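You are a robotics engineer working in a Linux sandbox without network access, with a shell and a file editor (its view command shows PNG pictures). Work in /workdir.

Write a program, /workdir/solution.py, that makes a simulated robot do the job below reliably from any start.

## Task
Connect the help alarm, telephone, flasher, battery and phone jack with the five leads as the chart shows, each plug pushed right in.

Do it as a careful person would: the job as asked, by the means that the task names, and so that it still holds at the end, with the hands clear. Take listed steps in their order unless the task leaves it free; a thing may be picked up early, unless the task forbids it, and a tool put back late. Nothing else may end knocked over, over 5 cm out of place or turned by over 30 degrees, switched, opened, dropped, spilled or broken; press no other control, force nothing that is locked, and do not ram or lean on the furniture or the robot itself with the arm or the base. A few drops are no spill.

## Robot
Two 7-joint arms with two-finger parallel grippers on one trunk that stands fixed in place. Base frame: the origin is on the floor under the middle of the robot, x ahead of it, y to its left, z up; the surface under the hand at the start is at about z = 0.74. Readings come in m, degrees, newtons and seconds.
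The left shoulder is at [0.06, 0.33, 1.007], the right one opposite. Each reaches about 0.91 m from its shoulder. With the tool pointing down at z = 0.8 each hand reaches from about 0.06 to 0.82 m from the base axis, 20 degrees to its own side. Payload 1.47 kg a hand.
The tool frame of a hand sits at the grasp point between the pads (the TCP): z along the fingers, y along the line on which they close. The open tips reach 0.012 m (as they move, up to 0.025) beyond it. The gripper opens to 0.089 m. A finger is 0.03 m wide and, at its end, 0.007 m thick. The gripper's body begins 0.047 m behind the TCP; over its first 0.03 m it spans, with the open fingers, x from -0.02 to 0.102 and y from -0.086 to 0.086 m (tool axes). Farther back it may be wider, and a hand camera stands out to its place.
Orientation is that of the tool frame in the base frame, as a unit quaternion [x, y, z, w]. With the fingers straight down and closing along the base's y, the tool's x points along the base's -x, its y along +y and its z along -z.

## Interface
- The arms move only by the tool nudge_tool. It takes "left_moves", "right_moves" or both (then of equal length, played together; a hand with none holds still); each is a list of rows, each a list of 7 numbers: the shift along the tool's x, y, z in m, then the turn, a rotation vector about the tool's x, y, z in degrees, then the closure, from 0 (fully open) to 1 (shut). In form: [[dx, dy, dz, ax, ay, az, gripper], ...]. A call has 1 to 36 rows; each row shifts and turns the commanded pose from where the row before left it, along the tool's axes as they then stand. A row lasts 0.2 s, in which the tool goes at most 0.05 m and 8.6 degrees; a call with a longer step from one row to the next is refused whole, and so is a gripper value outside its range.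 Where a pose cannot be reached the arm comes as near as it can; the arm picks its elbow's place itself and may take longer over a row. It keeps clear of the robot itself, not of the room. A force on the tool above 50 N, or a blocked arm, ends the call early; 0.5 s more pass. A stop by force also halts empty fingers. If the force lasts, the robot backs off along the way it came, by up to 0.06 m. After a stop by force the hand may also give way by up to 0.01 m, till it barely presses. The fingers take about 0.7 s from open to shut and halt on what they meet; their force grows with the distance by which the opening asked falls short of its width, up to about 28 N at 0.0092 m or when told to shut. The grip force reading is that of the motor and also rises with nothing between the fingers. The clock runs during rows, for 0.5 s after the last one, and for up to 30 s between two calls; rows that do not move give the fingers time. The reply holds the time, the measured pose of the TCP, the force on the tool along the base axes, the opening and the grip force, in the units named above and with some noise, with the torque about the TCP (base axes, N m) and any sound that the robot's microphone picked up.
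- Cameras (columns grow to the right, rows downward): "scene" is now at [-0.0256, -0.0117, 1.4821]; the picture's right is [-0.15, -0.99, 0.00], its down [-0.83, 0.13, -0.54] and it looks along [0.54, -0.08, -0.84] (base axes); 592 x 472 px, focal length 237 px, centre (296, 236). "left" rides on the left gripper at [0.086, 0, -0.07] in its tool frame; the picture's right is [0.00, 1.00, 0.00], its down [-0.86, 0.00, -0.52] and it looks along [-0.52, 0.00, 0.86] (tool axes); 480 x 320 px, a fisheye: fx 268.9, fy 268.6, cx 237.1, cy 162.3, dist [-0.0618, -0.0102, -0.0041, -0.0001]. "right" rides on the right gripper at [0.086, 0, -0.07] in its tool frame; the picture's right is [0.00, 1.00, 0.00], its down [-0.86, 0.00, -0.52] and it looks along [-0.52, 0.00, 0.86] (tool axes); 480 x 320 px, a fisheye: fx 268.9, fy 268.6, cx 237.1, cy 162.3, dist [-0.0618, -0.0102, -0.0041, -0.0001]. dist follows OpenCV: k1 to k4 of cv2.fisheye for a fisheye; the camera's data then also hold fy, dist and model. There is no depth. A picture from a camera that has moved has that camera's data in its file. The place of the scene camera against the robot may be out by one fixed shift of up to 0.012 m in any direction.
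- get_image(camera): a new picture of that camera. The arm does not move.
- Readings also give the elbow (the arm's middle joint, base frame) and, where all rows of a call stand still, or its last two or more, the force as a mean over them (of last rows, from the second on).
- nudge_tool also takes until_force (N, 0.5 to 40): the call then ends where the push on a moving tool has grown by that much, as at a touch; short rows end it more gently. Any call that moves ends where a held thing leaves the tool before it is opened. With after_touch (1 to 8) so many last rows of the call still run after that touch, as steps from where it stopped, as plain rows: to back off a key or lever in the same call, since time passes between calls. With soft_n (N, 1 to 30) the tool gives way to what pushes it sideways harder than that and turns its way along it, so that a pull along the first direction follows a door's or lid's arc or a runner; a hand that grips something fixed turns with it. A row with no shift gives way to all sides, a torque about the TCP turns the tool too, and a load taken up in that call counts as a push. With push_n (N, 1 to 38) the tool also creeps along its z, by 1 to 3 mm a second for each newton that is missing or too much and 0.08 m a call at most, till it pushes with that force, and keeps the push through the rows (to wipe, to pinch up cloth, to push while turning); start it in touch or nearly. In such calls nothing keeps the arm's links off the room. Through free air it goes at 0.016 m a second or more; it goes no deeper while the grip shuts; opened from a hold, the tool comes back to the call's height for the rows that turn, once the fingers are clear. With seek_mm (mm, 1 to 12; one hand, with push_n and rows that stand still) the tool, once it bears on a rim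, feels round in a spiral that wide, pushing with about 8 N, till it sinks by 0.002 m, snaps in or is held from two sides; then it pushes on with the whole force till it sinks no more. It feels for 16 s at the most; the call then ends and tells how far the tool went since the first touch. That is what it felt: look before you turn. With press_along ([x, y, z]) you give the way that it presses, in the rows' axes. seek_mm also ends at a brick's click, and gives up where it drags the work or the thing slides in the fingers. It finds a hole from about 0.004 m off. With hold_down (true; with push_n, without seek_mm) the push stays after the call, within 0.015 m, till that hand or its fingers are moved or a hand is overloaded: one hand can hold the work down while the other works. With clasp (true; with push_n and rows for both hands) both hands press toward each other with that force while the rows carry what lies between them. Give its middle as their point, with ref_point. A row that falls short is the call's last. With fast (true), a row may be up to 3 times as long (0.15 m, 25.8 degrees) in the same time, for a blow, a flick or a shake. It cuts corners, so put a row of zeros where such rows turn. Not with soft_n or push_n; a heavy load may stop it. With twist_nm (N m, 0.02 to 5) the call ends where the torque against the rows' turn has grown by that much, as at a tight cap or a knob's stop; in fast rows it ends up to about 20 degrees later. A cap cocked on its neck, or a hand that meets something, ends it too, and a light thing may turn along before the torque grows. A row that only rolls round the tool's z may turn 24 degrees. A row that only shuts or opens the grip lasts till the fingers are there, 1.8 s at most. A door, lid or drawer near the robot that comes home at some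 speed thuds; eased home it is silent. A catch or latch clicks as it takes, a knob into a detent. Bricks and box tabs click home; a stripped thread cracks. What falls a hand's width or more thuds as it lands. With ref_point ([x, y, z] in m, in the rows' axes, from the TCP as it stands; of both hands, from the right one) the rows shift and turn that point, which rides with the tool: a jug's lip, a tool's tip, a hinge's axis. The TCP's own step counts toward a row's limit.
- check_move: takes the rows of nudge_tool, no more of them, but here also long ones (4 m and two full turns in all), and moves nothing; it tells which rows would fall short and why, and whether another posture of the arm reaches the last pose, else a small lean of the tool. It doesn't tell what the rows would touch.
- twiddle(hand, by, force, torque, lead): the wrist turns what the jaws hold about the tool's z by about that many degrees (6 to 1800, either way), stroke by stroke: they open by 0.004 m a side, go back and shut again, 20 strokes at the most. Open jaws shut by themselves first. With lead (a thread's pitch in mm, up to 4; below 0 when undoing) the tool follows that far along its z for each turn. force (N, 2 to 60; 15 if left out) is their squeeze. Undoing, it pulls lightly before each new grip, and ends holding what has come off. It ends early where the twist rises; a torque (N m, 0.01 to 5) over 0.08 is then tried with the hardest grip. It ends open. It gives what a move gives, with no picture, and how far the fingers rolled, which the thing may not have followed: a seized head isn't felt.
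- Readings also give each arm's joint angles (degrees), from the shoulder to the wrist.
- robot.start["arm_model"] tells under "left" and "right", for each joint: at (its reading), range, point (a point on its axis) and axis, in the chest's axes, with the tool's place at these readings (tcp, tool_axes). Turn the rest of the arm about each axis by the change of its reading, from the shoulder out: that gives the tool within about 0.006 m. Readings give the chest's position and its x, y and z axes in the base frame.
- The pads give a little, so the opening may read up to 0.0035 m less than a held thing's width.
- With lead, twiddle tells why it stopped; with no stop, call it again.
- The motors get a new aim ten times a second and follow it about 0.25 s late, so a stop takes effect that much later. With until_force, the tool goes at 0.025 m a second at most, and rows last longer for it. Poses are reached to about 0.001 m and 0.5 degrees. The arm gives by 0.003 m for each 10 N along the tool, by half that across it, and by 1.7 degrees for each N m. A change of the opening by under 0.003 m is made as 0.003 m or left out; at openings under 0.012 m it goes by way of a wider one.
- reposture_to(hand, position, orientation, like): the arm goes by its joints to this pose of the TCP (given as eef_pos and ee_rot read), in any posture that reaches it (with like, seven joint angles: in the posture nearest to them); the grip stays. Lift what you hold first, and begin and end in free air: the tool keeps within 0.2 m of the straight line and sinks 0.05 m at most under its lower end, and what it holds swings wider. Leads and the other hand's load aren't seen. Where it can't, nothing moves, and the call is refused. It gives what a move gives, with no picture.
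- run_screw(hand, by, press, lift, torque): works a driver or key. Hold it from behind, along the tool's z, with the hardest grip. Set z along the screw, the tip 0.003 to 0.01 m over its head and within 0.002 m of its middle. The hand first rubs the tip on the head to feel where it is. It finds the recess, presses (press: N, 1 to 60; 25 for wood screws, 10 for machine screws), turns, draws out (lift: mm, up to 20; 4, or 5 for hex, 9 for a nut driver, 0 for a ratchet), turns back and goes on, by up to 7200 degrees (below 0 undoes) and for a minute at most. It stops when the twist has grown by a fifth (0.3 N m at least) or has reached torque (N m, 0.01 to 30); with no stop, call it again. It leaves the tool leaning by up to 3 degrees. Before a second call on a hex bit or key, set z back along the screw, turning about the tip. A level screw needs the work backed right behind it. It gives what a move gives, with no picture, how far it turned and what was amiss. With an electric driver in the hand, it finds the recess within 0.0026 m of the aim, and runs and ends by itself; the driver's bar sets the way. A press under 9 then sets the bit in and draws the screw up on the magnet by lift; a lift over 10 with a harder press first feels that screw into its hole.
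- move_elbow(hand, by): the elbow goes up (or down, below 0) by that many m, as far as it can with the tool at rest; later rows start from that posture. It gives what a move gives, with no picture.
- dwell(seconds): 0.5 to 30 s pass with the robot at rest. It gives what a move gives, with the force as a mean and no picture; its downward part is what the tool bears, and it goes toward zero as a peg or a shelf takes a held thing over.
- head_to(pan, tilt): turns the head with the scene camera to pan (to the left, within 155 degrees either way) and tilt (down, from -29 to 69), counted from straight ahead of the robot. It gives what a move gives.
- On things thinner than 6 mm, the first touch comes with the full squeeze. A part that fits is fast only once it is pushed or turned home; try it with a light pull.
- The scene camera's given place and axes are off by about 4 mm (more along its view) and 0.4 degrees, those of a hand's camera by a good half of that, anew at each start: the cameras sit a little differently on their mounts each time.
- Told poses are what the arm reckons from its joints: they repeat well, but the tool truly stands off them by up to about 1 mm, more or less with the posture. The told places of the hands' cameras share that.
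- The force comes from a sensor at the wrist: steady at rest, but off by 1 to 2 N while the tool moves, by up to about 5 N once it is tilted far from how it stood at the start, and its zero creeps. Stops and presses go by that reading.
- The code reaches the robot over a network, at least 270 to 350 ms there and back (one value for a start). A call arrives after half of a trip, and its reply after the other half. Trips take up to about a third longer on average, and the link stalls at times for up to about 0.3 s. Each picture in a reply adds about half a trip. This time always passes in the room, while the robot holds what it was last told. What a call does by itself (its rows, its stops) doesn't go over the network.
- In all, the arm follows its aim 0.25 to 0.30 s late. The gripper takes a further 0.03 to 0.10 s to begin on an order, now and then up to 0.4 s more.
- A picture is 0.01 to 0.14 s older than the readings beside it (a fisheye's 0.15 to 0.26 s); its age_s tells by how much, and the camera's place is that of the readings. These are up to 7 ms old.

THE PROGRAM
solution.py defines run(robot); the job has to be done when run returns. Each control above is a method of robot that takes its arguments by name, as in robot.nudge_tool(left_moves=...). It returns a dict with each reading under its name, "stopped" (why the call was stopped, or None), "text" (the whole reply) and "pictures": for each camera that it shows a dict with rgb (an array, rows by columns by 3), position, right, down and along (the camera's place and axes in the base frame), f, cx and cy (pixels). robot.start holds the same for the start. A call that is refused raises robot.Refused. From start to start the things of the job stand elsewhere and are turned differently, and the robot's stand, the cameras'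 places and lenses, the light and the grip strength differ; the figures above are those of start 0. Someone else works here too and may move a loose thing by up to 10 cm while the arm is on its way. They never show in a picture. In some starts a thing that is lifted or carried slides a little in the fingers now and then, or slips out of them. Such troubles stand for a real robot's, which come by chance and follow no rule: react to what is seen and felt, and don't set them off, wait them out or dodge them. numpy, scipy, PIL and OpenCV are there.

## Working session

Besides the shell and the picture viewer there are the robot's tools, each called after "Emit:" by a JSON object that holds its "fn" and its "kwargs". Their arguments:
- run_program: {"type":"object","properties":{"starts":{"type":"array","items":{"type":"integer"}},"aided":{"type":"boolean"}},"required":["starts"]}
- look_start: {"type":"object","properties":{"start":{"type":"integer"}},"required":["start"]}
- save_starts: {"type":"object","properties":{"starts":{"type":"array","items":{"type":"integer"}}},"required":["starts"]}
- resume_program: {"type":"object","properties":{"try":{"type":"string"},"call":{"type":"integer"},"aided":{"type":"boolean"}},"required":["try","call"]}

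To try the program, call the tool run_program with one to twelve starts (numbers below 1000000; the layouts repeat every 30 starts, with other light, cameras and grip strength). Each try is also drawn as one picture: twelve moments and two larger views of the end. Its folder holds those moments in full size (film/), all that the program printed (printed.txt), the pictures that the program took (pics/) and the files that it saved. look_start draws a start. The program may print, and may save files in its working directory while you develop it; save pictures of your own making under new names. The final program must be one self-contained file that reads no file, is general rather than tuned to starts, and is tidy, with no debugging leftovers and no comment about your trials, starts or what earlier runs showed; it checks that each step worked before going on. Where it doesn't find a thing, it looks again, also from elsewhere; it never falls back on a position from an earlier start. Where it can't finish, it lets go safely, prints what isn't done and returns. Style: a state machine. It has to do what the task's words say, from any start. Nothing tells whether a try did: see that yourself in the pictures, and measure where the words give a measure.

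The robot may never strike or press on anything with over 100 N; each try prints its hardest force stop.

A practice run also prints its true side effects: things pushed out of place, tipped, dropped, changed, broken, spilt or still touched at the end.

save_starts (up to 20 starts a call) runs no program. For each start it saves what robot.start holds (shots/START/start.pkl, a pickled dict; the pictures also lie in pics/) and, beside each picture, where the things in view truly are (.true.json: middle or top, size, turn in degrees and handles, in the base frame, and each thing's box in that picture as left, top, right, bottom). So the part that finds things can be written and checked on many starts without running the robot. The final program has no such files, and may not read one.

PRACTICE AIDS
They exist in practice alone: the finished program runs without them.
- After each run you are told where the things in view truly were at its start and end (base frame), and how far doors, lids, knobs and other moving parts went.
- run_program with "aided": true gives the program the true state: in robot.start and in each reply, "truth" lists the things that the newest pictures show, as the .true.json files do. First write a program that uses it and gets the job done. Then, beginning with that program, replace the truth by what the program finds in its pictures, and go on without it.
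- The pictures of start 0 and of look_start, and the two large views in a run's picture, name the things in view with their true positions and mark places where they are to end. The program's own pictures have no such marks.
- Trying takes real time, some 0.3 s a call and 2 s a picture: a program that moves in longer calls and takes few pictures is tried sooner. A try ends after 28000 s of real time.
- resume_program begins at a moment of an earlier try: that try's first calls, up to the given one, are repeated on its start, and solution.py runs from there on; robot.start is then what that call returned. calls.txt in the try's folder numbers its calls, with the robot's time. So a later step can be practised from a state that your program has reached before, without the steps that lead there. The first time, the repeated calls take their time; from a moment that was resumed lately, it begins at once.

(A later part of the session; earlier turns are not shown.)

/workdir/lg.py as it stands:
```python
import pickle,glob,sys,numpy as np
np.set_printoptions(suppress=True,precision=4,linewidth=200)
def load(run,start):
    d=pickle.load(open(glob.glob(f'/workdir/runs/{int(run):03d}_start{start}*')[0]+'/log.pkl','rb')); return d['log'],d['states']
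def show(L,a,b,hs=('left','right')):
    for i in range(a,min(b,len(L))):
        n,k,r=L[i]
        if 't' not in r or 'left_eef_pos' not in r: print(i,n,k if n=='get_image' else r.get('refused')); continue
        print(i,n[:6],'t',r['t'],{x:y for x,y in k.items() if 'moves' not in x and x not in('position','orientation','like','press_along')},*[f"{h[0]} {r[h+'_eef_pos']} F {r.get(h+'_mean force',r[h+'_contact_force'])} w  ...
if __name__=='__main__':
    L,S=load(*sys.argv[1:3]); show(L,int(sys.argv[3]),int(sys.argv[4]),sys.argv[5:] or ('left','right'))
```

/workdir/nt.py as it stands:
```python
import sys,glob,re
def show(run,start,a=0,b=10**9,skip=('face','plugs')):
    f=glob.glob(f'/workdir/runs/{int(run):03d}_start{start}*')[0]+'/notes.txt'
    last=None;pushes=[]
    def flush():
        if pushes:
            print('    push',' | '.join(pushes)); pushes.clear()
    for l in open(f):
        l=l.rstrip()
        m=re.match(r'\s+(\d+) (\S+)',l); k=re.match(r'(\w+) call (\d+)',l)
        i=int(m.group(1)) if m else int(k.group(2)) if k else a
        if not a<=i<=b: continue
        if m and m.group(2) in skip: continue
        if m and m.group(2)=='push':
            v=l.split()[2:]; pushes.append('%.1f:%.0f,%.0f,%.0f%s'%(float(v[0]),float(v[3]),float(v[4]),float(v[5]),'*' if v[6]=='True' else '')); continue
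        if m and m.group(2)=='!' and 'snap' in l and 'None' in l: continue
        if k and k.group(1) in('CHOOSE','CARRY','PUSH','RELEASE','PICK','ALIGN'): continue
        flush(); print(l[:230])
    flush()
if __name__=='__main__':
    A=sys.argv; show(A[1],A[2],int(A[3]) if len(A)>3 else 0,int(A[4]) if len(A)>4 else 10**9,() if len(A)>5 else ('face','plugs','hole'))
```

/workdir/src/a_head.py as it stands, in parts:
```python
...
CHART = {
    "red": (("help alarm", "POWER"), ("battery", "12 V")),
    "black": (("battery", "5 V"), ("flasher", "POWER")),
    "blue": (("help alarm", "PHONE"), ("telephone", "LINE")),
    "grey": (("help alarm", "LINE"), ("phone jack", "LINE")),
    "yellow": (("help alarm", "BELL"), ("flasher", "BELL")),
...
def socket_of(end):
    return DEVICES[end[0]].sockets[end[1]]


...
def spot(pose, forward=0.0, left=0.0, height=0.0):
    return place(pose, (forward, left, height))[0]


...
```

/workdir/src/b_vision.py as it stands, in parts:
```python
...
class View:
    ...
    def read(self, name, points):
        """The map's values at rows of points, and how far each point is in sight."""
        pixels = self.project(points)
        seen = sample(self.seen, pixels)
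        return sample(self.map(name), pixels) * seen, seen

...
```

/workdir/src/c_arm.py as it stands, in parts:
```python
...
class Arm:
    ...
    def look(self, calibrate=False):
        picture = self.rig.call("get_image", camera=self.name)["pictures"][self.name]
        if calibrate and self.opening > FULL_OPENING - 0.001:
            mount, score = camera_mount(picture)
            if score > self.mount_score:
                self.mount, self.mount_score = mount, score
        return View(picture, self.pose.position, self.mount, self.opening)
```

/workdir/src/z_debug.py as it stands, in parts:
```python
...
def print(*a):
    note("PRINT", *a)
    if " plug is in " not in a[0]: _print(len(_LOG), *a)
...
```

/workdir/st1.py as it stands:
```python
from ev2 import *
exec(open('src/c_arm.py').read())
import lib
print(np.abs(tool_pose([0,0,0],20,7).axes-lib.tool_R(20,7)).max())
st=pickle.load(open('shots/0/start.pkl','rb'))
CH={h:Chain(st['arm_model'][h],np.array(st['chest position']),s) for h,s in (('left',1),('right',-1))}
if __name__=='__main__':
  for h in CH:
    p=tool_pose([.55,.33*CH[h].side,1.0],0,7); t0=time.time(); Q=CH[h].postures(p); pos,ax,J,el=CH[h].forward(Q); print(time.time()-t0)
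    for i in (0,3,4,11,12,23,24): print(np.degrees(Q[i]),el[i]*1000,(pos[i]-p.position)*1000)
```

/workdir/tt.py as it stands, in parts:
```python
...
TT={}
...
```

```bash
cd /workdir && sed -i 's/flush(); print(l\[:230\])/flush(); print(re.sub(r"stopped in row (\\d+) \\((\\w)\\w+ hand\\): the force on the tool (changed|passed its limit at \\d+).*",r"[row \\1 \\2 \\3]",l)[:230])/' nt.py && python3 nt.py 11 31 0 256; echo; python3 nt.py 11 34 0 256
```

```text
SURVEY call 1 t 0 real 0
HOVER call 9 t 8 real 16 red [battery 12 V] right [ 0.5005 -0.0512 18.5   ] None [7 0.0000 0.0010 0.0310] 0.40 [ -44.   23.   86.  113.  -30.   62. -144.]
  13 hover [ 0.0021 -0.0004 -0.5   ] [0.0000 0.0000 0.0000 0.0000]
  19 align [ 0.0015 -0.0004  0.    ] 1.10
    push -2.1:0,-0,0 | 1.0:0,-0,0 | 2.9:2,-2,1 | 3.6:4,-2,2 | 4.8:8,-2,2 | 6.3:11,-2,3 | 7.4:15,-1,3 | 11.1:14,-1,2* | 11.5:19,-2,4* | 12.4:25,-2,7*
  33 PRINT the red plug is in 12 V of the battery
SURVEY call 33 t 62 real 115
HOVER call 42 t 75 real 135 red [help alarm POWER] right [ 0.47   0.041 38.3  ] None [7 0.0000 0.0010 0.0310] 0.36 [ -26.   40.   86.  104.  -45.   71. -146.]
  47 hover [0.0006 0.0014 0.    ] [0.0000 0.0000 0.0000 0.0000]
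  53 align [0.0003 0.0014 0.    ] 0.84
    push -2.6:0,-0,0 | 1.8:1,-1,-1 | 2.7:4,-2,0 | 3.8:7,-3,2 | 5.2:10,-4,5
HOLD call 58 t 115 real 221
  61 ! nudge_tool [row 4 l passed its limit at 50]
  61 PRINT HOLD: the left hand was stopped ([row 4 l passed its limit at 50]
RECOVER call 61 t 122 real 237
SURVEY call 68 t 138 real 284
HOVER call 77 t 151 real 305 red [help alarm POWER] right [ 0.4849 -0.0601  5.5   ] None [7 0.0000 0.0010 0.0310] 0.0505 [  -4.    1.   38.  118.   -4.   56. -149.]
  81 hover [0.003  0.0004 1.    ] [0.0000 0.0000 0.0000 0.0000]
  87 align [0.0002 0.0015 0.    ] 0.84
    push -2.3:-0,0,0 | 1.9:0,0,-0 | 3.3:2,-1,0 | 4.8:5,-1,1 | 6.4:8,-2,3
HOLD call 92 t 185 real 374
  95 hold [-1.14  1.17  4.6 ] [ 4.4553  0.6331 32.19  ] [-0.0707 -0.0671  0.6842] [-0.4  0.2 -3.4]
  96 hold [ 5.51 -2.71 22.4 ] [ 4.4553  0.6331 32.19  ] [-1.1707  0.4329  0.5842] [ -8.8111   3.9231 -22.2644]
  97 hold [ 5.89 -3.64 28.64] [ 4.4553  0.6331 32.19  ] [-1.3707  0.5329  0.5842] [-10.5778   4.2226 -27.7118]
  98 hold [ 4.59 -2.11 30.69] [ 4.4553  0.6331 32.19  ] [-1.3707  0.4329  0.5842] [-10.6525   3.6454 -29.0012]
    push 6.5:7,-1,2 | 6.9:12,-2,4 | 8.0:15,-2,4 | 12.2:12,-2,1* | 12.4:18,-3,4* | 12.7:22,-2,4*
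  109 PRINT the red plug is in POWER of the help alarm
SURVEY call 109 t 214 real 445
HOVER call 118 t 227 real 466 black [battery 5 V] right [ 0.5046 -0.1492  9.2   ] None [7 0.0000 0.0010 0.0310] 0.47 [ -76.   20.  106.  122.  -25.   59. -148.]
  122 hover [ 0.0005  0.0001 -0.2   ] [0.20 0.16 0.0000 0.27]
HOVER call 122 t 239 real 483 black [battery 5 V] right [ 0.5051 -0.1491  9.    ] [ 0.5162 -0.1979 11.28  ] [0 -0.0230 0.0040 0.0180] 0.51 [ -70.   24.  102.  119.  -25.   68. -146.]
  127 hover [-0.0004 -0.0002 -1.2   ] [0.0000 0.14 0.0000 0.10]
LAY call 132 t 263 real 543
SURVEY call 135 t 270 real 569
HOVER call 143 t 281 real 588 black [battery 5 V] right [ 0.5197 -0.2013 -7.1   ] None [7 0.0000 0.0010 0.0310] 0.50 [ -80.   22.  105.  122.  -29.   61. -135.]
  147 hover [ 0.002  -0.0008  0.6   ] [0.0000 0.0000 0.0000 0.0000]
  153 align [ 0.0019 -0.0003  0.    ] 1.04
    push -2.9:-0,0,-0 | 1.2:-0,0,0 | 3.1:2,-0,0 | 4.7:6,-0,2 | 5.9:9,-1,2 | 7.0:14,-1,4 | 8.0:18,-1,4 | 10.8:18,-1,4 | 12.9:20,-1,5*
  166 PRINT the black plug is in 5 V of the battery
SURVEY call 166 t 328 real 698
HOVER call 174 t 340 real 718 black [flasher POWER] right [ 0.5204 -0.2505 16.3   ] None [7 0.0000 0.0010 0.0310] 0.60 [ 106.   32. -107.  124.   37.   64.  145.]
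  178 hover [-0.0014  0.0008  0.5   ] [0.0000 0.0000 0.0000 0.0000]
  184 align [ 0.0021 -0.0005  0.    ] 0.87
    push -3.0:1,-0,0 | 2.2:1,-1,-1 | 3.2:4,0,0 | 4.3:8,-0,2 | 5.3:10,0,2 | 6.3:16,2,4 | 7.3:20,2,3 | 8.1:24,3,4 | 12.1:21,1,1* | 13.1:26,2,2*
  198 PRINT the black plug is in POWER of the flasher
SURVEY call 198 t 395 real 837
HOVER call 206 t 409 real 859 blue [telephone LINE] left [0.3684 0.3483 9.    ] [ 0.4415  0.2635 12.58  ] [7 0.0000 0.0010 0.0310] 2.40 [ 123.   57. -138.  150.   38.   75.  151.]
  210 hover [ 0.0016 -0.0003 -1.6   ] [0.0000 0.0000 0.0000 0.0000]
LAY call 215 t 442 real 910
SURVEY call 218 t 449 real 928
HOVER call 226 t 464 real 950 blue [telephone LINE] right [ 0.4388  0.2641 -6.7   ] None [13 0.0000 0.0010 0.0310] 0.0000 [ 44.  56.  48.  45. -51.  89. -98.]
  231 hover [ 0.0003  0.0003 -0.6   ] [0.0000 0.0000 0.23 0.0000]
  237 align [0.0011 0.0014 0.    ] 0.85
    push -2.8:0,-0,-0 | 2.0:1,-0,-0 | 2.2:5,-3,1 | 4.2:6,-4,2 | 6.5:7,-3,3 | 7.5:12,-6,6 | 9.1:14,-6,8 | 11.5:16,-5,9 | 14.0:14,-4,10* | 14.2:21,-7,13*
  251 PRINT the blue plug is in LINE of the telephone
SURVEY call 251 t 520 real 1053
  254 PRINT SURVEY: reposture_to was refused: it found no way there; nothing moved
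RECOVER call 254 t 529 real 1065
SURVEY call 254 t 529 real 1065
  255 PRINT SURVEY: reposture_to was refused: it found no way there; nothing moved
RECOVER call 255 t 529 real 1067
SURVEY call 255 t 529 real 1067
  256 PRINT SURVEY: reposture_to was refused: it found no way there; nothing moved
RECOVER call 256 t 529 real 1068
SURVEY call 256 t 529 real 1068

SURVEY call 1 t 0 real 0
HOVER call 9 t 8 real 19 red [battery 12 V] right [  0.5278  -0.0536 -10.7   ] None [7 0.0000 0.0010 0.0310] 0.0022 [  13.   10.   21.  107.  -10.   60. -131.]
  14 hover [ 0.0013 -0.0009 -1.2   ] [0.0000 0.0000 0.0000 0.0000]
  20 align [0.0013 0.0001 0.    ] 1.14
    push -2.0:-0,0,0 | 1.9:0,0,-1 | 3.3:2,-0,0 | 5.5:6,-2,2 | 6.2:8,-1,1 | 9.2:8,-1,2 | 11.2:9,-1,1* | 11.4:17,-3,4*
  32 PRINT the red plug is in 12 V of the battery
SURVEY call 32 t 60 real 135
HOVER call 41 t 77 real 161 red [help alarm POWER] right [ 0.55    0.0487 12.5   ] None [7 0.0000 0.0010 0.0310] 0.0000 [  13.   26.   33.   88.  -19.   65. -142.]
  46 hover [ 0.0035 -0.0004  0.2   ] [0.0000 0.0000 0.0000 0.0000]
  52 align [ 0.0008 -0.0005  0.    ] 0.84
    push -3.2:0,-0,0 | 2.1:0,1,-1 | 3.8:2,-0,1 | 5.3:4,-1,1 | 7.5:8,-2,4 | 9.6:8,-2,4
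HOLD call 58 t 117 real 262
  61 hold [-0.3   1.07  3.64] [ 4.4614 -0.0178 32.03  ] [-0.3259  0.6371 -0.3158] [-0.4 -0.1 -3.2]
  62 hold [ 8.89 -2.86 18.17] [ 4.4614 -0.0178 32.03  ] [-2.1259  1.3371 -0.2158] [ -8.1718   3.3796 -22.6253]
  63 hold [ 8.49 -3.16 24.85] [ 4.4614 -0.0178 32.03  ] [-2.3259  1.4371 -0.2158] [ -9.8685   3.9906 -29.8029]
  64 hold [ 7.2  -2.47 28.39] [ 4.4614 -0.0178 32.03  ] [-2.4259  1.5371 -0.2158] [ -9.9746   3.7274 -32.8411]
  65 ! nudge_tool stopped in row 3 (left hand): the arm was blocked (hand on something outside); the commanded pose is now the measured one None
  65 PRINT HOLD: the left hand was stopped (stopped in row 3 (left hand): the arm was blocked (hand on something outside); the commanded pose is now the measured one)
RECOVER call 65 t 134 real 304
  67 ! nudge_tool None pop
SURVEY call 72 t 151 real 356
HOVER call 81 t 165 real 379 red [help alarm POWER] right [  0.5821  -0.0632 -17.4   ] None [7 0.0000 0.0010 0.0310] 0.0000 [   6.   19.   27.   95.  -16.   64. -124.]
  85 hover [ 0.0021 -0.0009 -0.6   ] [0.0000 0.0000 0.0000 0.0000]
  91 align [ 0.0016 -0.0006  0.    ] 0.85
    push -2.9:0,-0,-0 | 1.6:0,-0,0 | 3.4:2,-0,-1 | 5.7:4,-1,0 | 7.3:8,-2,3 | 10.2:8,-2,3*
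HOLD call 97 t 199 real 455
  100 hold [-0.52  0.82  3.46] [ 4.7168 -0.7683 32.2   ] [ 0.4589  0.1992 -0.2158] [-0.5  0.  -3.4]
  101 hold [ 9.01 -3.94 18.83] [ 4.7168 -0.7683 32.2   ] [-1.2411  0.8992 -0.2158] [ -8.6563   3.7346 -23.1362]
  102 hold [10.53 -5.26 25.08] [ 4.7168 -0.7683 32.2   ] [-1.5411  1.0992 -0.1158] [-10.1351   4.1333 -30.0986]
  103 hold [ 6.71 -2.94 28.27] [ 4.7168 -0.7683 32.2   ] [-1.4411  0.9992 -0.2158] [ -9.6516   3.6056 -32.3423]
  104 ! nudge_tool stopped in row 3 (left hand): the arm was blocked (hand on something outside); the commanded pose is now the measured one None
  104 PRINT HOLD: the left hand was stopped (stopped in row 3 (left hand): the arm was blocked (hand on something outside); the commanded pose is now the measured one)
RECOVER call 104 t 216 real 494
  108 ! nudge_tool [row 2 r changed]
  109 ! nudge_tool [row 1 r changed]
SURVEY call 111 t 231 real 547
  141 PRINT CHOOSE: no way is seen for the red lead
HOVER call 141 t 291 real 652 black [battery 5 V] right [  0.4622  -0.0527 -11.3   ] None [7 0.0000 0.0010 0.0310] 0.14 [   4.   -1.   34.  119.   -5.   58. -129.]
  146 hover [-0.0012 -0.0003 -0.7   ] [0.0455 0.0083 0.18 0.0000]
HOVER call 146 t 313 real 680 black [battery 5 V] right [  0.461  -0.053 -12.   ] [ 0.5613 -0.1913 -5.02  ] [0 0.0020 0.0045 0.0250] 0.14 [  -2.    4.   38.  113.   -2.   64. -131.]
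  151 hover [ 0.0028 -0.0008 -0.7   ] [0.0000 0.0000 0.18 0.0000]
LAY call 156 t 342 real 749
SURVEY call 159 t 349 real 776
HOVER call 168 t 360 real 794 black [flasher POWER] right [  0.5431  -0.1941 -33.5   ] None [7 0.0000 0.0010 0.0310] 0.60 [ -59.   10.   81.  115.  -18.   61. -116.]
  172 hover [ 0.0029 -0.0019  5.8   ] [0.0000 0.0000 0.0000 0.0000]
  178 align [ 0.0024 -0.0004  0.    ] 0.90
    push -3.2:-0,0,0 | 2.0:0,0,-0 | 4.3:1,0,3 | 6.2:3,-1,2 | 6.6:9,-0,5 | 7.2:14,-1,6 | 7.6:18,-1,6 | 8.4:23,-1,6 | 8.6:28,-1,7 | 10.3:30,-1,5 | 14.6:24,1,-1 | 14.7:29,-0,1 | 14.8:36,-2,5 | 15.0:39,-1,5
  193 PRINT PUSH: the black plug did not go home (15 mm in, at 39 N)
RECOVER call 193 t 417 real 947
SURVEY call 198 t 430 real 987
HOVER call 207 t 447 real 1015 black [flasher POWER] right [  0.5182  -0.369  -48.5   ] None [7 0.0000 0.0010 0.0310] 0.73 [ -63.  -13.   58.  125.    7.   57. -141.]
  211 hover [-0.0003  0.0032  0.7   ] [0.0000 0.0000 0.0000 0.0000]
  217 align [ 0.0033 -0.0014  0.    ] 0.92
  219 align [0.0003 0.     0.    ] 0.94
    push -2.8:0,-0,0 | 2.2:-0,0,1 | 3.4:2,1,1 | 4.6:4,1,1 | 6.1:8,0,3 | 8.1:11,0,4 | 10.6:11,-0,3* | 11.5:15,-1,3* | 11.8:21,-0,4*
  232 PRINT the black plug is in POWER of the flasher
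SURVEY call 232 t 495 real 1113
HOVER call 240 t 506 real 1132 black [battery 5 V] left [ 0.4659 -0.1527 63.5   ] [ 0.5596 -0.211  -4.78  ] [7 0.0000 0.0010 0.0310] 0.0500 [ 57.  38.  -7.  63.  -2.  82. -65.]
  245 hover [-0.0002 -0.0004  0.7   ] [0.22 0.23 0.0498 0.0661]
HOVER call 245 t 522 real 1154 black [battery 5 V] left [ 0.4657 -0.1531 64.2   ] [ 0.5596 -0.211  -4.78  ] [0 -0.0230 0.0040 0.0180] 0.0500 [ 56.  37.  -5.  65.   3.  78. -65.]
  251 hover [ 0.0004  0.0004 -0.7   ] [0.0476 0.24 0.0476 0.0813]
  253 ! nudge_tool [row 5 l changed]
  253 PRINT PICK: something lies beside the black plug
RECOVER call 253 t 540 real 1181
SURVEY call 255 t 544 real 1194
  256 PRINT SURVEY: reposture_to was refused: it found no way there; nothing moved
RECOVER call 256 t 544 real 1195
SURVEY call 256 t 544 real 1195
```

```bash
cd /workdir && python3 lg.py 11 0 119 127 right; python3 lg.py 11 0 145 153 right; python3 - <<'E'
from lg import *
import cv2
L,S=load(11,0)
ims=[]
for i in (118,123,139,144,149,272,274):
    r=L[i][2]
    if 'pictures' in r and r['pictures']:
        p=list(r['pictures'].values())[0]; im=cv2.cvtColor(p['rgb'],cv2.COLOR_RGB2BGR).copy(); cv2.putText(im,str(i),(5,20),0,0.7,(0,255,255),2); ims.append(im)
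while len(ims)%3: ims.append(ims[0]*0)
cv2.imwrite('v/a.png',np.vstack([np.hstack(ims[i:i+3]) for i in range(0,len(ims),3)]))
E
```

```text
119 nudge_ t 237.2 {'until_force': 4.0} r [0.5084, -0.1463, 0.7824] F [0.33, 0.42, 0.85] w 0.0316  
120 nudge_ t 239.4 {'until_force': 3.0} r [0.5094, -0.1447, 0.7692] F [1.6, 2.07, 2.76] w 0.0316 stopped in row 7 (right hand): the force on the tool changed by as muc 
121 nudge_ t 245.6 {} r [0.5099, -0.1451, 0.7696] F [1.61, 1.47, 2.02] w 0.0132  
122 get_image {'camera': 'right'}
123 nudge_ t 247.4 {'until_force': 5.0} r [0.5094, -0.1455, 0.7727] F [0.9, 0.7, 0.9] w 0.0132 stopped in row 1 (right hand): the force on the tool changed by as muc 
124 nudge_ t 250.7 {'until_force': 7.0} r [0.5104, -0.1477, 0.8176] F [1.3, 1.7, -2.1] w 0.0132 stopped in row 3 (right hand): the force on the tool changed by as muc 
125 nudge_ t 254.1 {'until_force': 3.0} r [0.51, -0.1479, 0.7721] F [1.07, 1.29, 1.95] w 0.0132 stopped in row 4 (right hand): the force on the tool changed by as muc 
126 nudge_ t 255.7 {} r [0.51, -0.1478, 0.7724] F [0.4, 0.56, 1.11] w 0.024  
145 nudge_ t 299.1 {'until_force': 4.0} r [0.5119, -0.1452, 0.7847] F [0.03, 0.21, 0.44] w 0.0248  
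146 nudge_ t 301.5 {'until_force': 3.0} r [0.5132, -0.1444, 0.7706] F [1.06, 1.97, 1.85] w 0.0248  
147 nudge_ t 303.1 {} r [0.5138, -0.1445, 0.7714] F [1.74, 2.35, 3.48] w 0.0143 stopped in row 1 (right hand): the force on the tool passed its limit  
148 get_image {'camera': 'right'}
149 nudge_ t 306.0 {'until_force': 5.0} r [0.5148, -0.1436, 0.8038] F [1.4, 0.5, -1.3] w 0.0027 stopped in row 2 (right hand): the force on the tool changed by as muc 
150 nudge_ t 307.7 {'until_force': 7.0} r [0.5138, -0.143, 0.8126] F [-0.2, -0.1, -1.3] w 0.0027 stopped in row 2 (right hand): the force on the tool changed by as muc 
151 nudge_ t 309.7 {'until_force': 3.0} r [0.5123, -0.1435, 0.7917] F [-1.2, -1.8, 1.1] w 0.0027 stopped in row 2 (right hand): the force on the tool changed by as muc 
152 nudge_ t 311.3 {} r [0.5139, -0.1426, 0.7922] F [-0.35, -0.25, 0.3] w 0.014  
```

View /workdir/v/a.png

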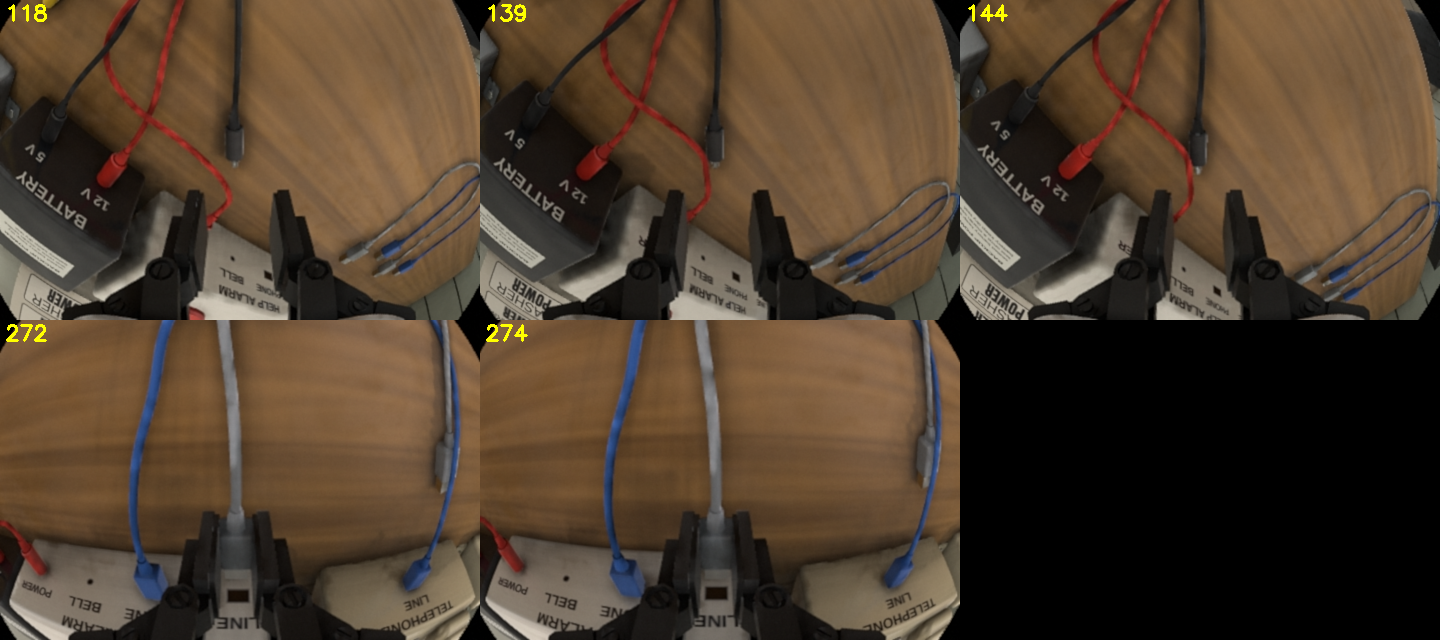

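```bash
cd /workdir && cat > tr.py <<'E'
from lg import *
exec(open('src/a_head.py').read())
def show_truth(L,idx,pat):
    for i in idx:
        T=[t for t in L[i][2].get('truth',[]) if any(p in t['name'] for p in pat)]
        print(i,L[i][0][:5],' ; '.join('%s %s %.1f'%(t['name'][:12],np.round(t['centre'],4),t['yaw']) for t in T))
if __name__=='__main__':
    L,S=load(*sys.argv[1:3]); show_truth(L,eval(sys.argv[3]),sys.argv[4:])
E
python3 tr.py 11 0 'list(range(274,287))+[292,293,295,296,297,298]' 'grey plug' alarm; python3 lg.py 11 0 276 291 left;  python3 tr.py 11 34 'list(range(177,194,2))+[216,218,220,231]' 'black plug'; python3 lg.py 11 34 178 195 right
```

```text
274 get_i grey plug [0.466 0.169 0.747] -60.0 ; grey plug [0.517 0.039 0.776] -83.0 ; help alarm u [ 0.637 -0.026  0.785] -84.0
275 nudge grey plug [0.466 0.169 0.747] -60.0 ; grey plug [0.534 0.041 0.776] -84.0 ; help alarm u [ 0.637 -0.026  0.785] -84.0
276 nudge grey plug [0.466 0.169 0.747] -61.0 ; grey plug [0.539 0.041 0.776] -84.0 ; help alarm u [ 0.637 -0.026  0.785] -84.0
277 nudge grey plug [0.466 0.169 0.747] -61.0 ; grey plug [0.541 0.042 0.776] -84.0 ; help alarm u [ 0.637 -0.026  0.785] -84.0
278 nudge grey plug [0.466 0.169 0.747] -61.0 ; grey plug [0.542 0.042 0.776] -84.0 ; help alarm u [ 0.637 -0.026  0.785] -84.0
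279 nudge grey plug [0.466 0.169 0.747] -61.0 ; grey plug [0.545 0.042 0.776] -84.0 ; help alarm u [ 0.637 -0.026  0.785] -84.0
280 nudge grey plug [0.466 0.169 0.747] -61.0 ; grey plug [0.546 0.042 0.776] -84.0 ; help alarm u [ 0.637 -0.026  0.785] -84.0
281 nudge grey plug [0.466 0.169 0.747] -61.0 ; grey plug [0.547 0.042 0.776] -84.0 ; help alarm u [ 0.637 -0.026  0.785] -84.0
282 nudge grey plug [0.466 0.169 0.747] -61.0 ; grey plug [0.55  0.043 0.776] -84.0 ; help alarm u [ 0.639 -0.027  0.785] -85.0
283 nudge grey plug [0.466 0.169 0.747] -61.0 ; grey plug [0.554 0.044 0.776] -84.0 ; help alarm u [ 0.641 -0.027  0.785] -85.0
284 nudge grey plug [0.466 0.169 0.747] -62.0 ; grey plug [0.558 0.045 0.776] -84.0 ; help alarm u [ 0.643 -0.027  0.785] -86.0
285 nudge grey plug [0.466 0.169 0.747] -62.0 ; grey plug [0.558 0.045 0.776] -84.0 ; help alarm u [ 0.643 -0.027  0.785] -86.0
286 nudge grey plug [0.466 0.169 0.747] -61.0 ; grey plug [0.53  0.04  0.776] -84.0 ; help alarm u [ 0.628 -0.023  0.785] -79.0
292 repos grey plug [0.466 0.169 0.747] -61.0 ; grey plug [0.527 0.042 0.775] -84.0
293 nudge grey plug [0.466 0.169 0.747] -61.0 ; grey plug [0.527 0.042 0.775] -84.0
295 get_i grey plug [0.466 0.169 0.747] -61.0 ; grey plug [0.527 0.042 0.775] -84.0
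296 nudge grey plug [0.466 0.169 0.747] -61.0 ; grey plug [0.527 0.042 0.775] -84.0
297 get_i grey plug [0.466 0.169 0.747] -61.0 ; grey plug [0.527 0.042 0.775] -84.0
298 get_i grey plug [0.466 0.169 0.747] -61.0 ; grey plug [0.527 0.042 0.775] -84.0
276 nudge_ t 554.2 {} l [0.5323, 0.0412, 0.7968] F [0.01, -0.24, 0.14] w 0.0149  
277 nudge_ t 555.6 {} l [0.534, 0.0418, 0.7965] F [-0.29, -0.46, -0.05] w 0.0149  
278 nudge_ t 557.1 {} l [0.5353, 0.0414, 0.7964] F [-4.6, 0.92, 2.31] w 0.0149  
279 nudge_ t 558.5 {} l [0.5382, 0.042, 0.7965] F [-6.55, 1.12, 3.0] w 0.0149  
280 nudge_ t 559.9 {} l [0.5398, 0.0424, 0.7965] F [-8.36, 0.83, 4.59] w 0.0149  
281 nudge_ t 561.3 {} l [0.5403, 0.0422, 0.7965] F [-12.73, 2.48, 7.01] w 0.0149  
282 nudge_ t 562.7 {} l [0.5439, 0.0428, 0.7965] F [-12.44, 1.65, 7.75] w 0.0149  
283 nudge_ t 564.1 {} l [0.5476, 0.0435, 0.7964] F [-12.64, 1.33, 8.53] w 0.0149  
284 nudge_ t 565.5 {} l [0.5515, 0.0444, 0.7964] F [-10.67, 1.2, 7.69] w 0.0149  
285 nudge_ t 566.9 {} l [0.5515, 0.0443, 0.7964] F [-1.37, -0.12, 0.36] w 0.0149  
286 nudge_ t 569.3 {} l [0.5234, 0.04, 0.7962] F [5.69, -3.1, -2.06] w 0.0149  
287 nudge_ t 570.8 {'until_force': 7.0} l [0.52, 0.0418, 0.7958] F [-2.5, 0.6, -0.4] w 0.0149 stopped in row 1 (left hand): the force on the tool changed by as much 
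288 nudge_ t 572.0 {'until_force': 3.0} l [0.5207, 0.0414, 0.7959] F [-3.3, 0.6, 1.4] w 0.0149 stopped in row 1 (left hand): the force on the tool changed by as much 
289 nudge_ t 573.6 {} l [0.5215, 0.0416, 0.7956] F [-0.64, -0.11, 0.7] w 0.0259  
290 nudge_ t 575.4 {} l [0.5214, 0.041, 0.8554] F [-0.13, -0.1, 0.57] w 0.0259  
177 get_i black plug [ 0.542 -0.368  0.778] -99.0 ; black plug [ 0.465 -0.152  0.747] -32.0
179 nudge black plug [ 0.569 -0.371  0.778] -99.0 ; black plug [ 0.466 -0.155  0.747] -27.0
181 nudge black plug [ 0.573 -0.372  0.779] -99.0 ; black plug [ 0.466 -0.155  0.747] -27.0
183 nudge black plug [ 0.574 -0.372  0.779] -99.0 ; black plug [ 0.466 -0.155  0.747] -27.0
185 nudge black plug [ 0.574 -0.372  0.779] -99.0 ; black plug [ 0.466 -0.155  0.747] -27.0
187 nudge black plug [ 0.575 -0.372  0.779] -99.0 ; black plug [ 0.466 -0.155  0.747] -27.0
189 nudge black plug [ 0.578 -0.373  0.777] -98.0 ; black plug [ 0.466 -0.155  0.747] -27.0
191 nudge black plug [ 0.578 -0.373  0.778] -98.0 ; black plug [ 0.466 -0.155  0.747] -27.0
193 nudge black plug [ 0.55  -0.37   0.776] -97.0 ; black plug [ 0.466 -0.155  0.747] -28.0
216 get_i black plug [ 0.543 -0.367  0.776] -97.0 ; black plug [ 0.466 -0.155  0.747] -27.0
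218 get_i black plug [ 0.547 -0.369  0.776] -98.0 ; black plug [ 0.466 -0.155  0.747] -27.0
220 nudge black plug [ 0.571 -0.371  0.776] -97.0 ; black plug [ 0.466 -0.155  0.747] -27.0
231 get_i black plug [ 0.58  -0.373  0.776] -97.0 ; black plug [ 0.466 -0.155  0.747] -27.0
178 nudge_ t 395.6 {} r [0.5581, -0.3702, 0.7981] F [-0.17, 0.02, -0.09] w 0.0129  
179 nudge_ t 397.1 {} r [0.5633, -0.3706, 0.7983] F [-0.37, 0.07, -0.2] w 0.0129  
180 nudge_ t 398.6 {} r [0.5655, -0.3711, 0.7991] F [-0.89, 0.39, 2.4] w 0.0129  
181 nudge_ t 400.1 {} r [0.5674, -0.3711, 0.799] F [-3.46, -0.12, 2.28] w 0.0129  
182 nudge_ t 401.6 {} r [0.5678, -0.3712, 0.7991] F [-8.96, 1.01, 4.66] w 0.0129  
183 nudge_ t 403.1 {} r [0.5684, -0.3714, 0.7993] F [-13.95, 0.9, 5.5] w 0.0129  
184 nudge_ t 404.7 {} r [0.5688, -0.3715, 0.7994] F [-18.5, 1.42, 6.27] w 0.0129  
185 nudge_ t 406.2 {} r [0.5696, -0.3716, 0.7995] F [-23.17, 1.49, 6.29] w 0.0129  
186 nudge_ t 407.7 {} r [0.5698, -0.3717, 0.7997] F [-28.47, 2.44, 7.0] w 0.0129  
187 nudge_ t 409.2 {} r [0.5715, -0.3714, 0.7989] F [-29.73, 2.51, 4.41] w 0.0129  
188 nudge_ t 410.7 {} r [0.5757, -0.3724, 0.7981] F [-23.92, 3.7, -0.87] w 0.0129  
189 nudge_ t 412.2 {} r [0.5758, -0.3724, 0.7982] F [-28.94, 3.34, 1.22] w 0.0129  
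190 nudge_ t 413.7 {} r [0.576, -0.3724, 0.7983] F [-36.03, 2.62, 4.6] w 0.0129  
191 nudge_ t 415.2 {} r [0.5762, -0.3724, 0.7984] F [-39.37, 3.69, 4.39] w 0.0129  
192 nudge_ t 417.1 {} r [0.5751, -0.3723, 0.7976] F [-4.83, 1.51, 2.28] w 0.0129  
193 nudge_ t 419.8 {} r [0.5469, -0.3695, 0.7971] F [-0.2, -0.12, -0.29] w 0.0129  
194 nudge_ t 423.4 {'until_force': 7.0} r [0.5147, -0.3643, 0.8186] F [-0.25, -0.02, -0.28] w 0.0129  
```

```bash
cd /workdir && cat > pic.py <<'E'
from lg import *
import cv2
def grid(items,out='v/a.png',cols=3,scale=1):
    ims=[]
    for L,i in items:
        while not L[i][2].get('pictures') or L[i][0]=='start': i-=1
        p=list(L[i][2]['pictures'].values())[0]; im=cv2.cvtColor(p['rgb'],cv2.COLOR_RGB2BGR)[::-1,::-1].copy(); cv2.putText(im,str(i),(5,20),0,0.7,(0,255,255),2); ims.append(cv2.resize(im,None,fx=scale,fy=scale,interpolation=cv2.INTER_CUBIC))
    while len(ims)%cols: ims.append(ims[0]*0)
    cv2.imwrite(out,np.vstack([np.hstack(ims[i:i+cols]) for i in range(0,len(ims),cols)]))
if __name__=='__main__':
    items=[]
    for a in sys.argv[2:]:
        s,idx=a.split(':'); L,S=load(sys.argv[1],s); items+=[(L,int(i)) for i in idx.split(',')]
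    grid(items,cols=3 if len(items)!=4 else 2)
E
python3 pic.py 11 0:297,298,323 31:224,225,121 34:145,244,171
```

```text
(no output)
```

View /workdir/v/a.png

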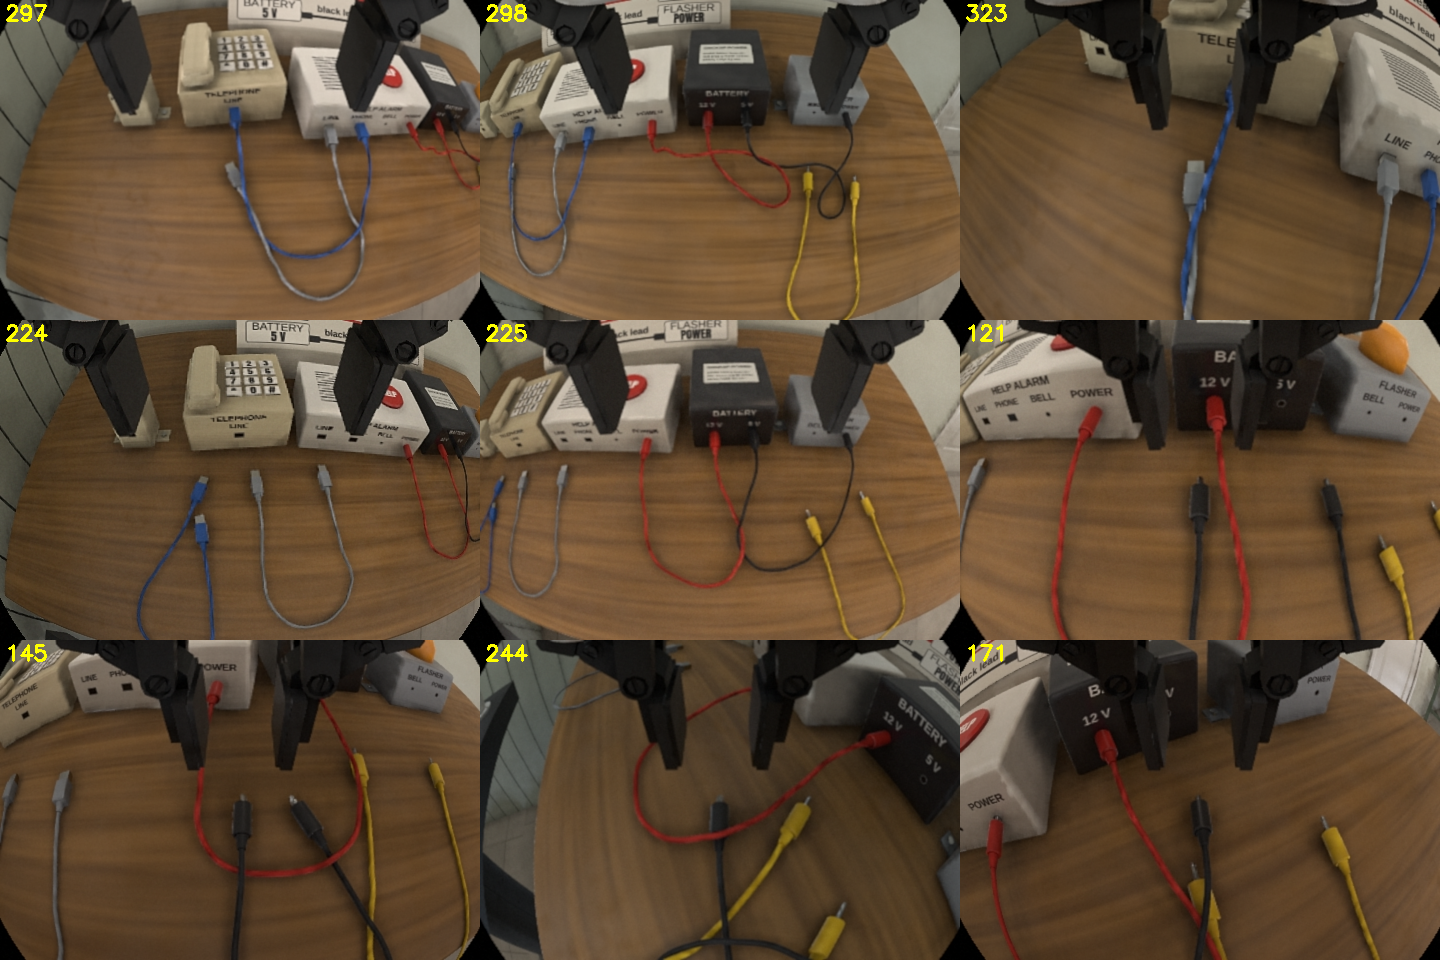

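View /workdir/runs/011_start0/film.png

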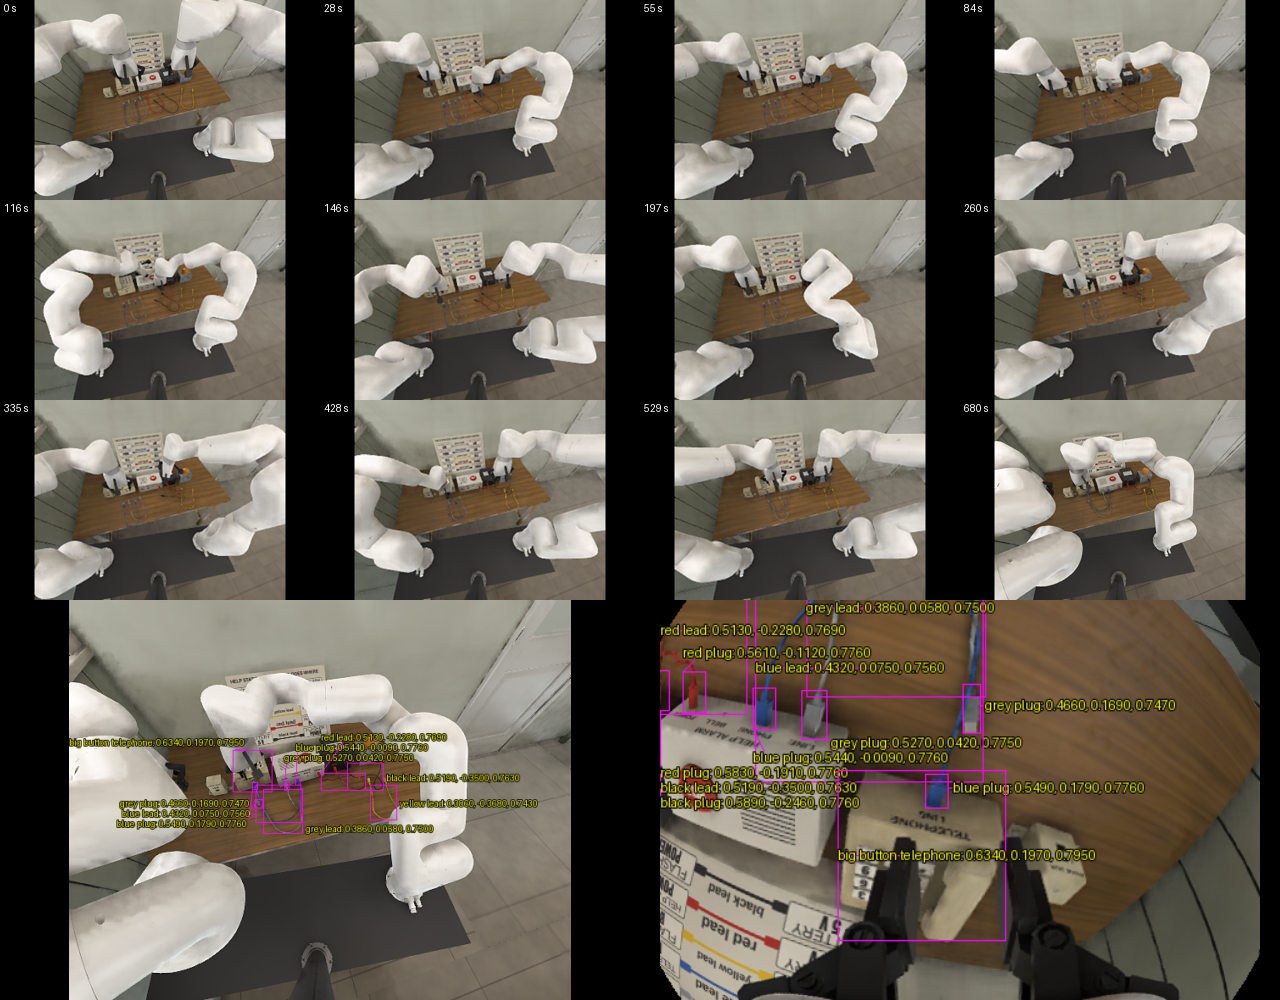

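```bash
cd /workdir && cat data.py; sed -n 1,40p st7.py; python3 -c "
import pickle
d=pickle.load(open('faces009.pkl','rb')); print(type(d),len(d)); k=list(d)[0]; print(k,d[k])"
```

```text
import pickle, glob, numpy as np
from cam import *
from scipy.spatial.transform import Rotation as Rot
np.set_printoptions(suppress=True,precision=3,linewidth=170)
SEG,T,KEY=pickle.load(open('cal.pkl','rb'))
NOMP=np.array([.0853,.0001,-.0711])
def pics009():
    out=[]
    for d in sorted(glob.glob('runs/009_*')):
        s=int(d.split('start')[1]); L=pickle.load(open(d+'/log.pkl','rb')); last=L[0][2]; tr={}
        for n,k,r in L:
            for t in r.get('truth',[]): tr[(t['name'],tuple(t['centre']))]=t
        i=0
        for n,k,r in L:
            if 'left_eef_pos' in r: last=r
            if n=='get_image' and k['camera']!='scene':
                h=k['camera']; R=Rot.from_quat(last[h+'_ee_rot']).as_matrix(); p=np.array(last[h+'_eef_pos'])
                t=np.median([x for x,kk in zip(T,KEY) if kk==(s,h)],0)[:3]
                pic=dict(r['pictures'][h]); pic['position']=p+R@(NOMP+t)
                out.append(dict(s=s,h=h,pose='ABC'[i//2],cam=Cam(pic),truth=list(tr.values()),p=p,R=R,pic=pic)); i+=1
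    return out
RM=np.array([[0,-.8561,-.5168],[1,0,0],[0,-.5168,.8561]])
def calcam(f,s,h):
    c=load(f); R=c.R@RM.T; t=np.median([x for x,kk in zip(T,KEY) if kk==(s,h)],0)[:3]
    told={'left':[.0853,.0001,-.0712],'right':[.0852,.0005,-.0702]}[h]
    c.p=c.p+R@(NOMP+t-told); return c
from st1 import *
exec(open('src/d_geo.py').read())
def tryit(face,n,lab):
    return ''.join('%d'%min(9,2*c) if c<99 else '-' for c in [CH['left'].plan(r)[1] for r in press_routes(face,DEVICES[n],DEVICES[n].sockets[lab])])
for s,f in F.items(): print(s,[tryit(f[n],n,l) for n,l in (('help alarm','POWER'),('help alarm','BELL'),('battery','5 V'))],f['battery']*[1000,1000,1])
for s in range(30):
    t=TT[s].get(TN['battery'])
    if t: p=tface(t,'battery'); print(s,tryit(p,'battery','5 V'),end='; ')
<class 'dict'> 12
31 {'help alarm': array([0.54952576, 0.02163802, 5.4       ]), 'battery': array([ 0.58337905, -0.17599864, 11.68      ]), 'flasher': array([ 0.60970791, -0.32474032,  8.5       ]), 'telephone': array([ 0.52383306,  0.2201321 , 12.22      ]), 'phone jack': array([0.50503538, 0.38680351, 8.16      ])}
```

```bash
cd /workdir && cat st1.py | head -30; cat tt.py | head -20; python3 - <<'E'
import pickle,numpy as np
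exec(open('src/a_head.py').read())
F=pickle.load(open('faces009.pkl','rb')); TT=pickle.load(open('tt.pkl','rb'))
print(list(TT[1].keys()))
for s,f in F.items():
    P={e:spot(f[e[0]],0,socket_of(e).side) for c in CHART for e in CHART[c]}
    print(s,' '.join('%s %.2f'%(c,np.linalg.norm(P[a]-P[b])) for c,(a,b) in CHART.items()))
E
```

```text
from ev2 import *
exec(open('src/c_arm.py').read())
import lib
print(np.abs(tool_pose([0,0,0],20,7).axes-lib.tool_R(20,7)).max())
st=pickle.load(open('shots/0/start.pkl','rb'))
CH={h:Chain(st['arm_model'][h],np.array(st['chest position']),s) for h,s in (('left',1),('right',-1))}
if __name__=='__main__':
  for h in CH:
    p=tool_pose([.55,.33*CH[h].side,1.0],0,7); t0=time.time(); Q=CH[h].postures(p); pos,ax,J,el=CH[h].forward(Q); print(time.time()-t0)
    for i in (0,3,4,11,12,23,24): print(np.degrees(Q[i]),el[i]*1000,(pos[i]-p.position)*1000)
import pickle,glob,json,numpy as np
TT={}
def add(s,tr):
    for t in tr:
        L=TT.setdefault(s%30,{}).setdefault(t['name'],[])
        if all(np.linalg.norm(np.array(t['centre'])-u['centre'])>.004 for u in L): L.append(t)
for s in range(30):
    for f in glob.glob(f'shots/{s}/pics/*.true.json'):
        tr=json.load(open(f)); add(s,tr if isinstance(tr,list) else tr['things'])
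for d in glob.glob('runs/009_*'):
    for n,k,r in pickle.load(open(d+'/log.pkl','rb')): add(int(d.split('start')[1]),r.get('truth',[]))
pickle.dump(TT,open('tt.pkl','wb'))
for n in ('help alarm unit','big button telephone','backup power pack'): print(n,[s for s in range(30) if n not in TT[s]])
print([ (s,sum(len(v) for k,v in TT[s].items() if 'plug' in k)) for s in range(30)])
['grey lead', 'grey plug', 'blue lead', 'blue plug', 'yellow lead', 'yellow plug', 'red lead', 'red plug', 'black lead', 'black plug', 'big button telephone', 'backup power pack']
31 red 0.09 black 0.15 blue 0.17 grey 0.29 yellow 0.30
32 red 0.09 black 0.16 blue 0.19 grey 0.28 yellow 0.30
33 red 0.10 black 0.16 blue 0.19 grey 0.28 yellow 0.31
34 red 0.09 black 0.16 blue 0.19 grey 0.29 yellow 0.30
35 red 0.10 black 0.16 blue 0.20 grey 0.29 yellow 0.30
36 red 0.09 black 0.16 blue 0.18 grey 0.29 yellow 0.30
41 red 0.09 black 0.16 blue 0.18 grey 0.29 yellow 0.30
49 red 0.10 black 0.16 blue 0.19 grey 0.28 yellow 0.31
51 red 0.10 black 0.16 blue 0.19 grey 0.28 yellow 0.31
56 red 0.11 black 0.16 blue 0.18 grey 0.28 yellow 0.31
57 red 0.10 black 0.15 blue 0.20 grey 0.29 yellow 0.30
58 red 0.09 black 0.17 blue 0.19 grey 0.28 yellow 0.31
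```

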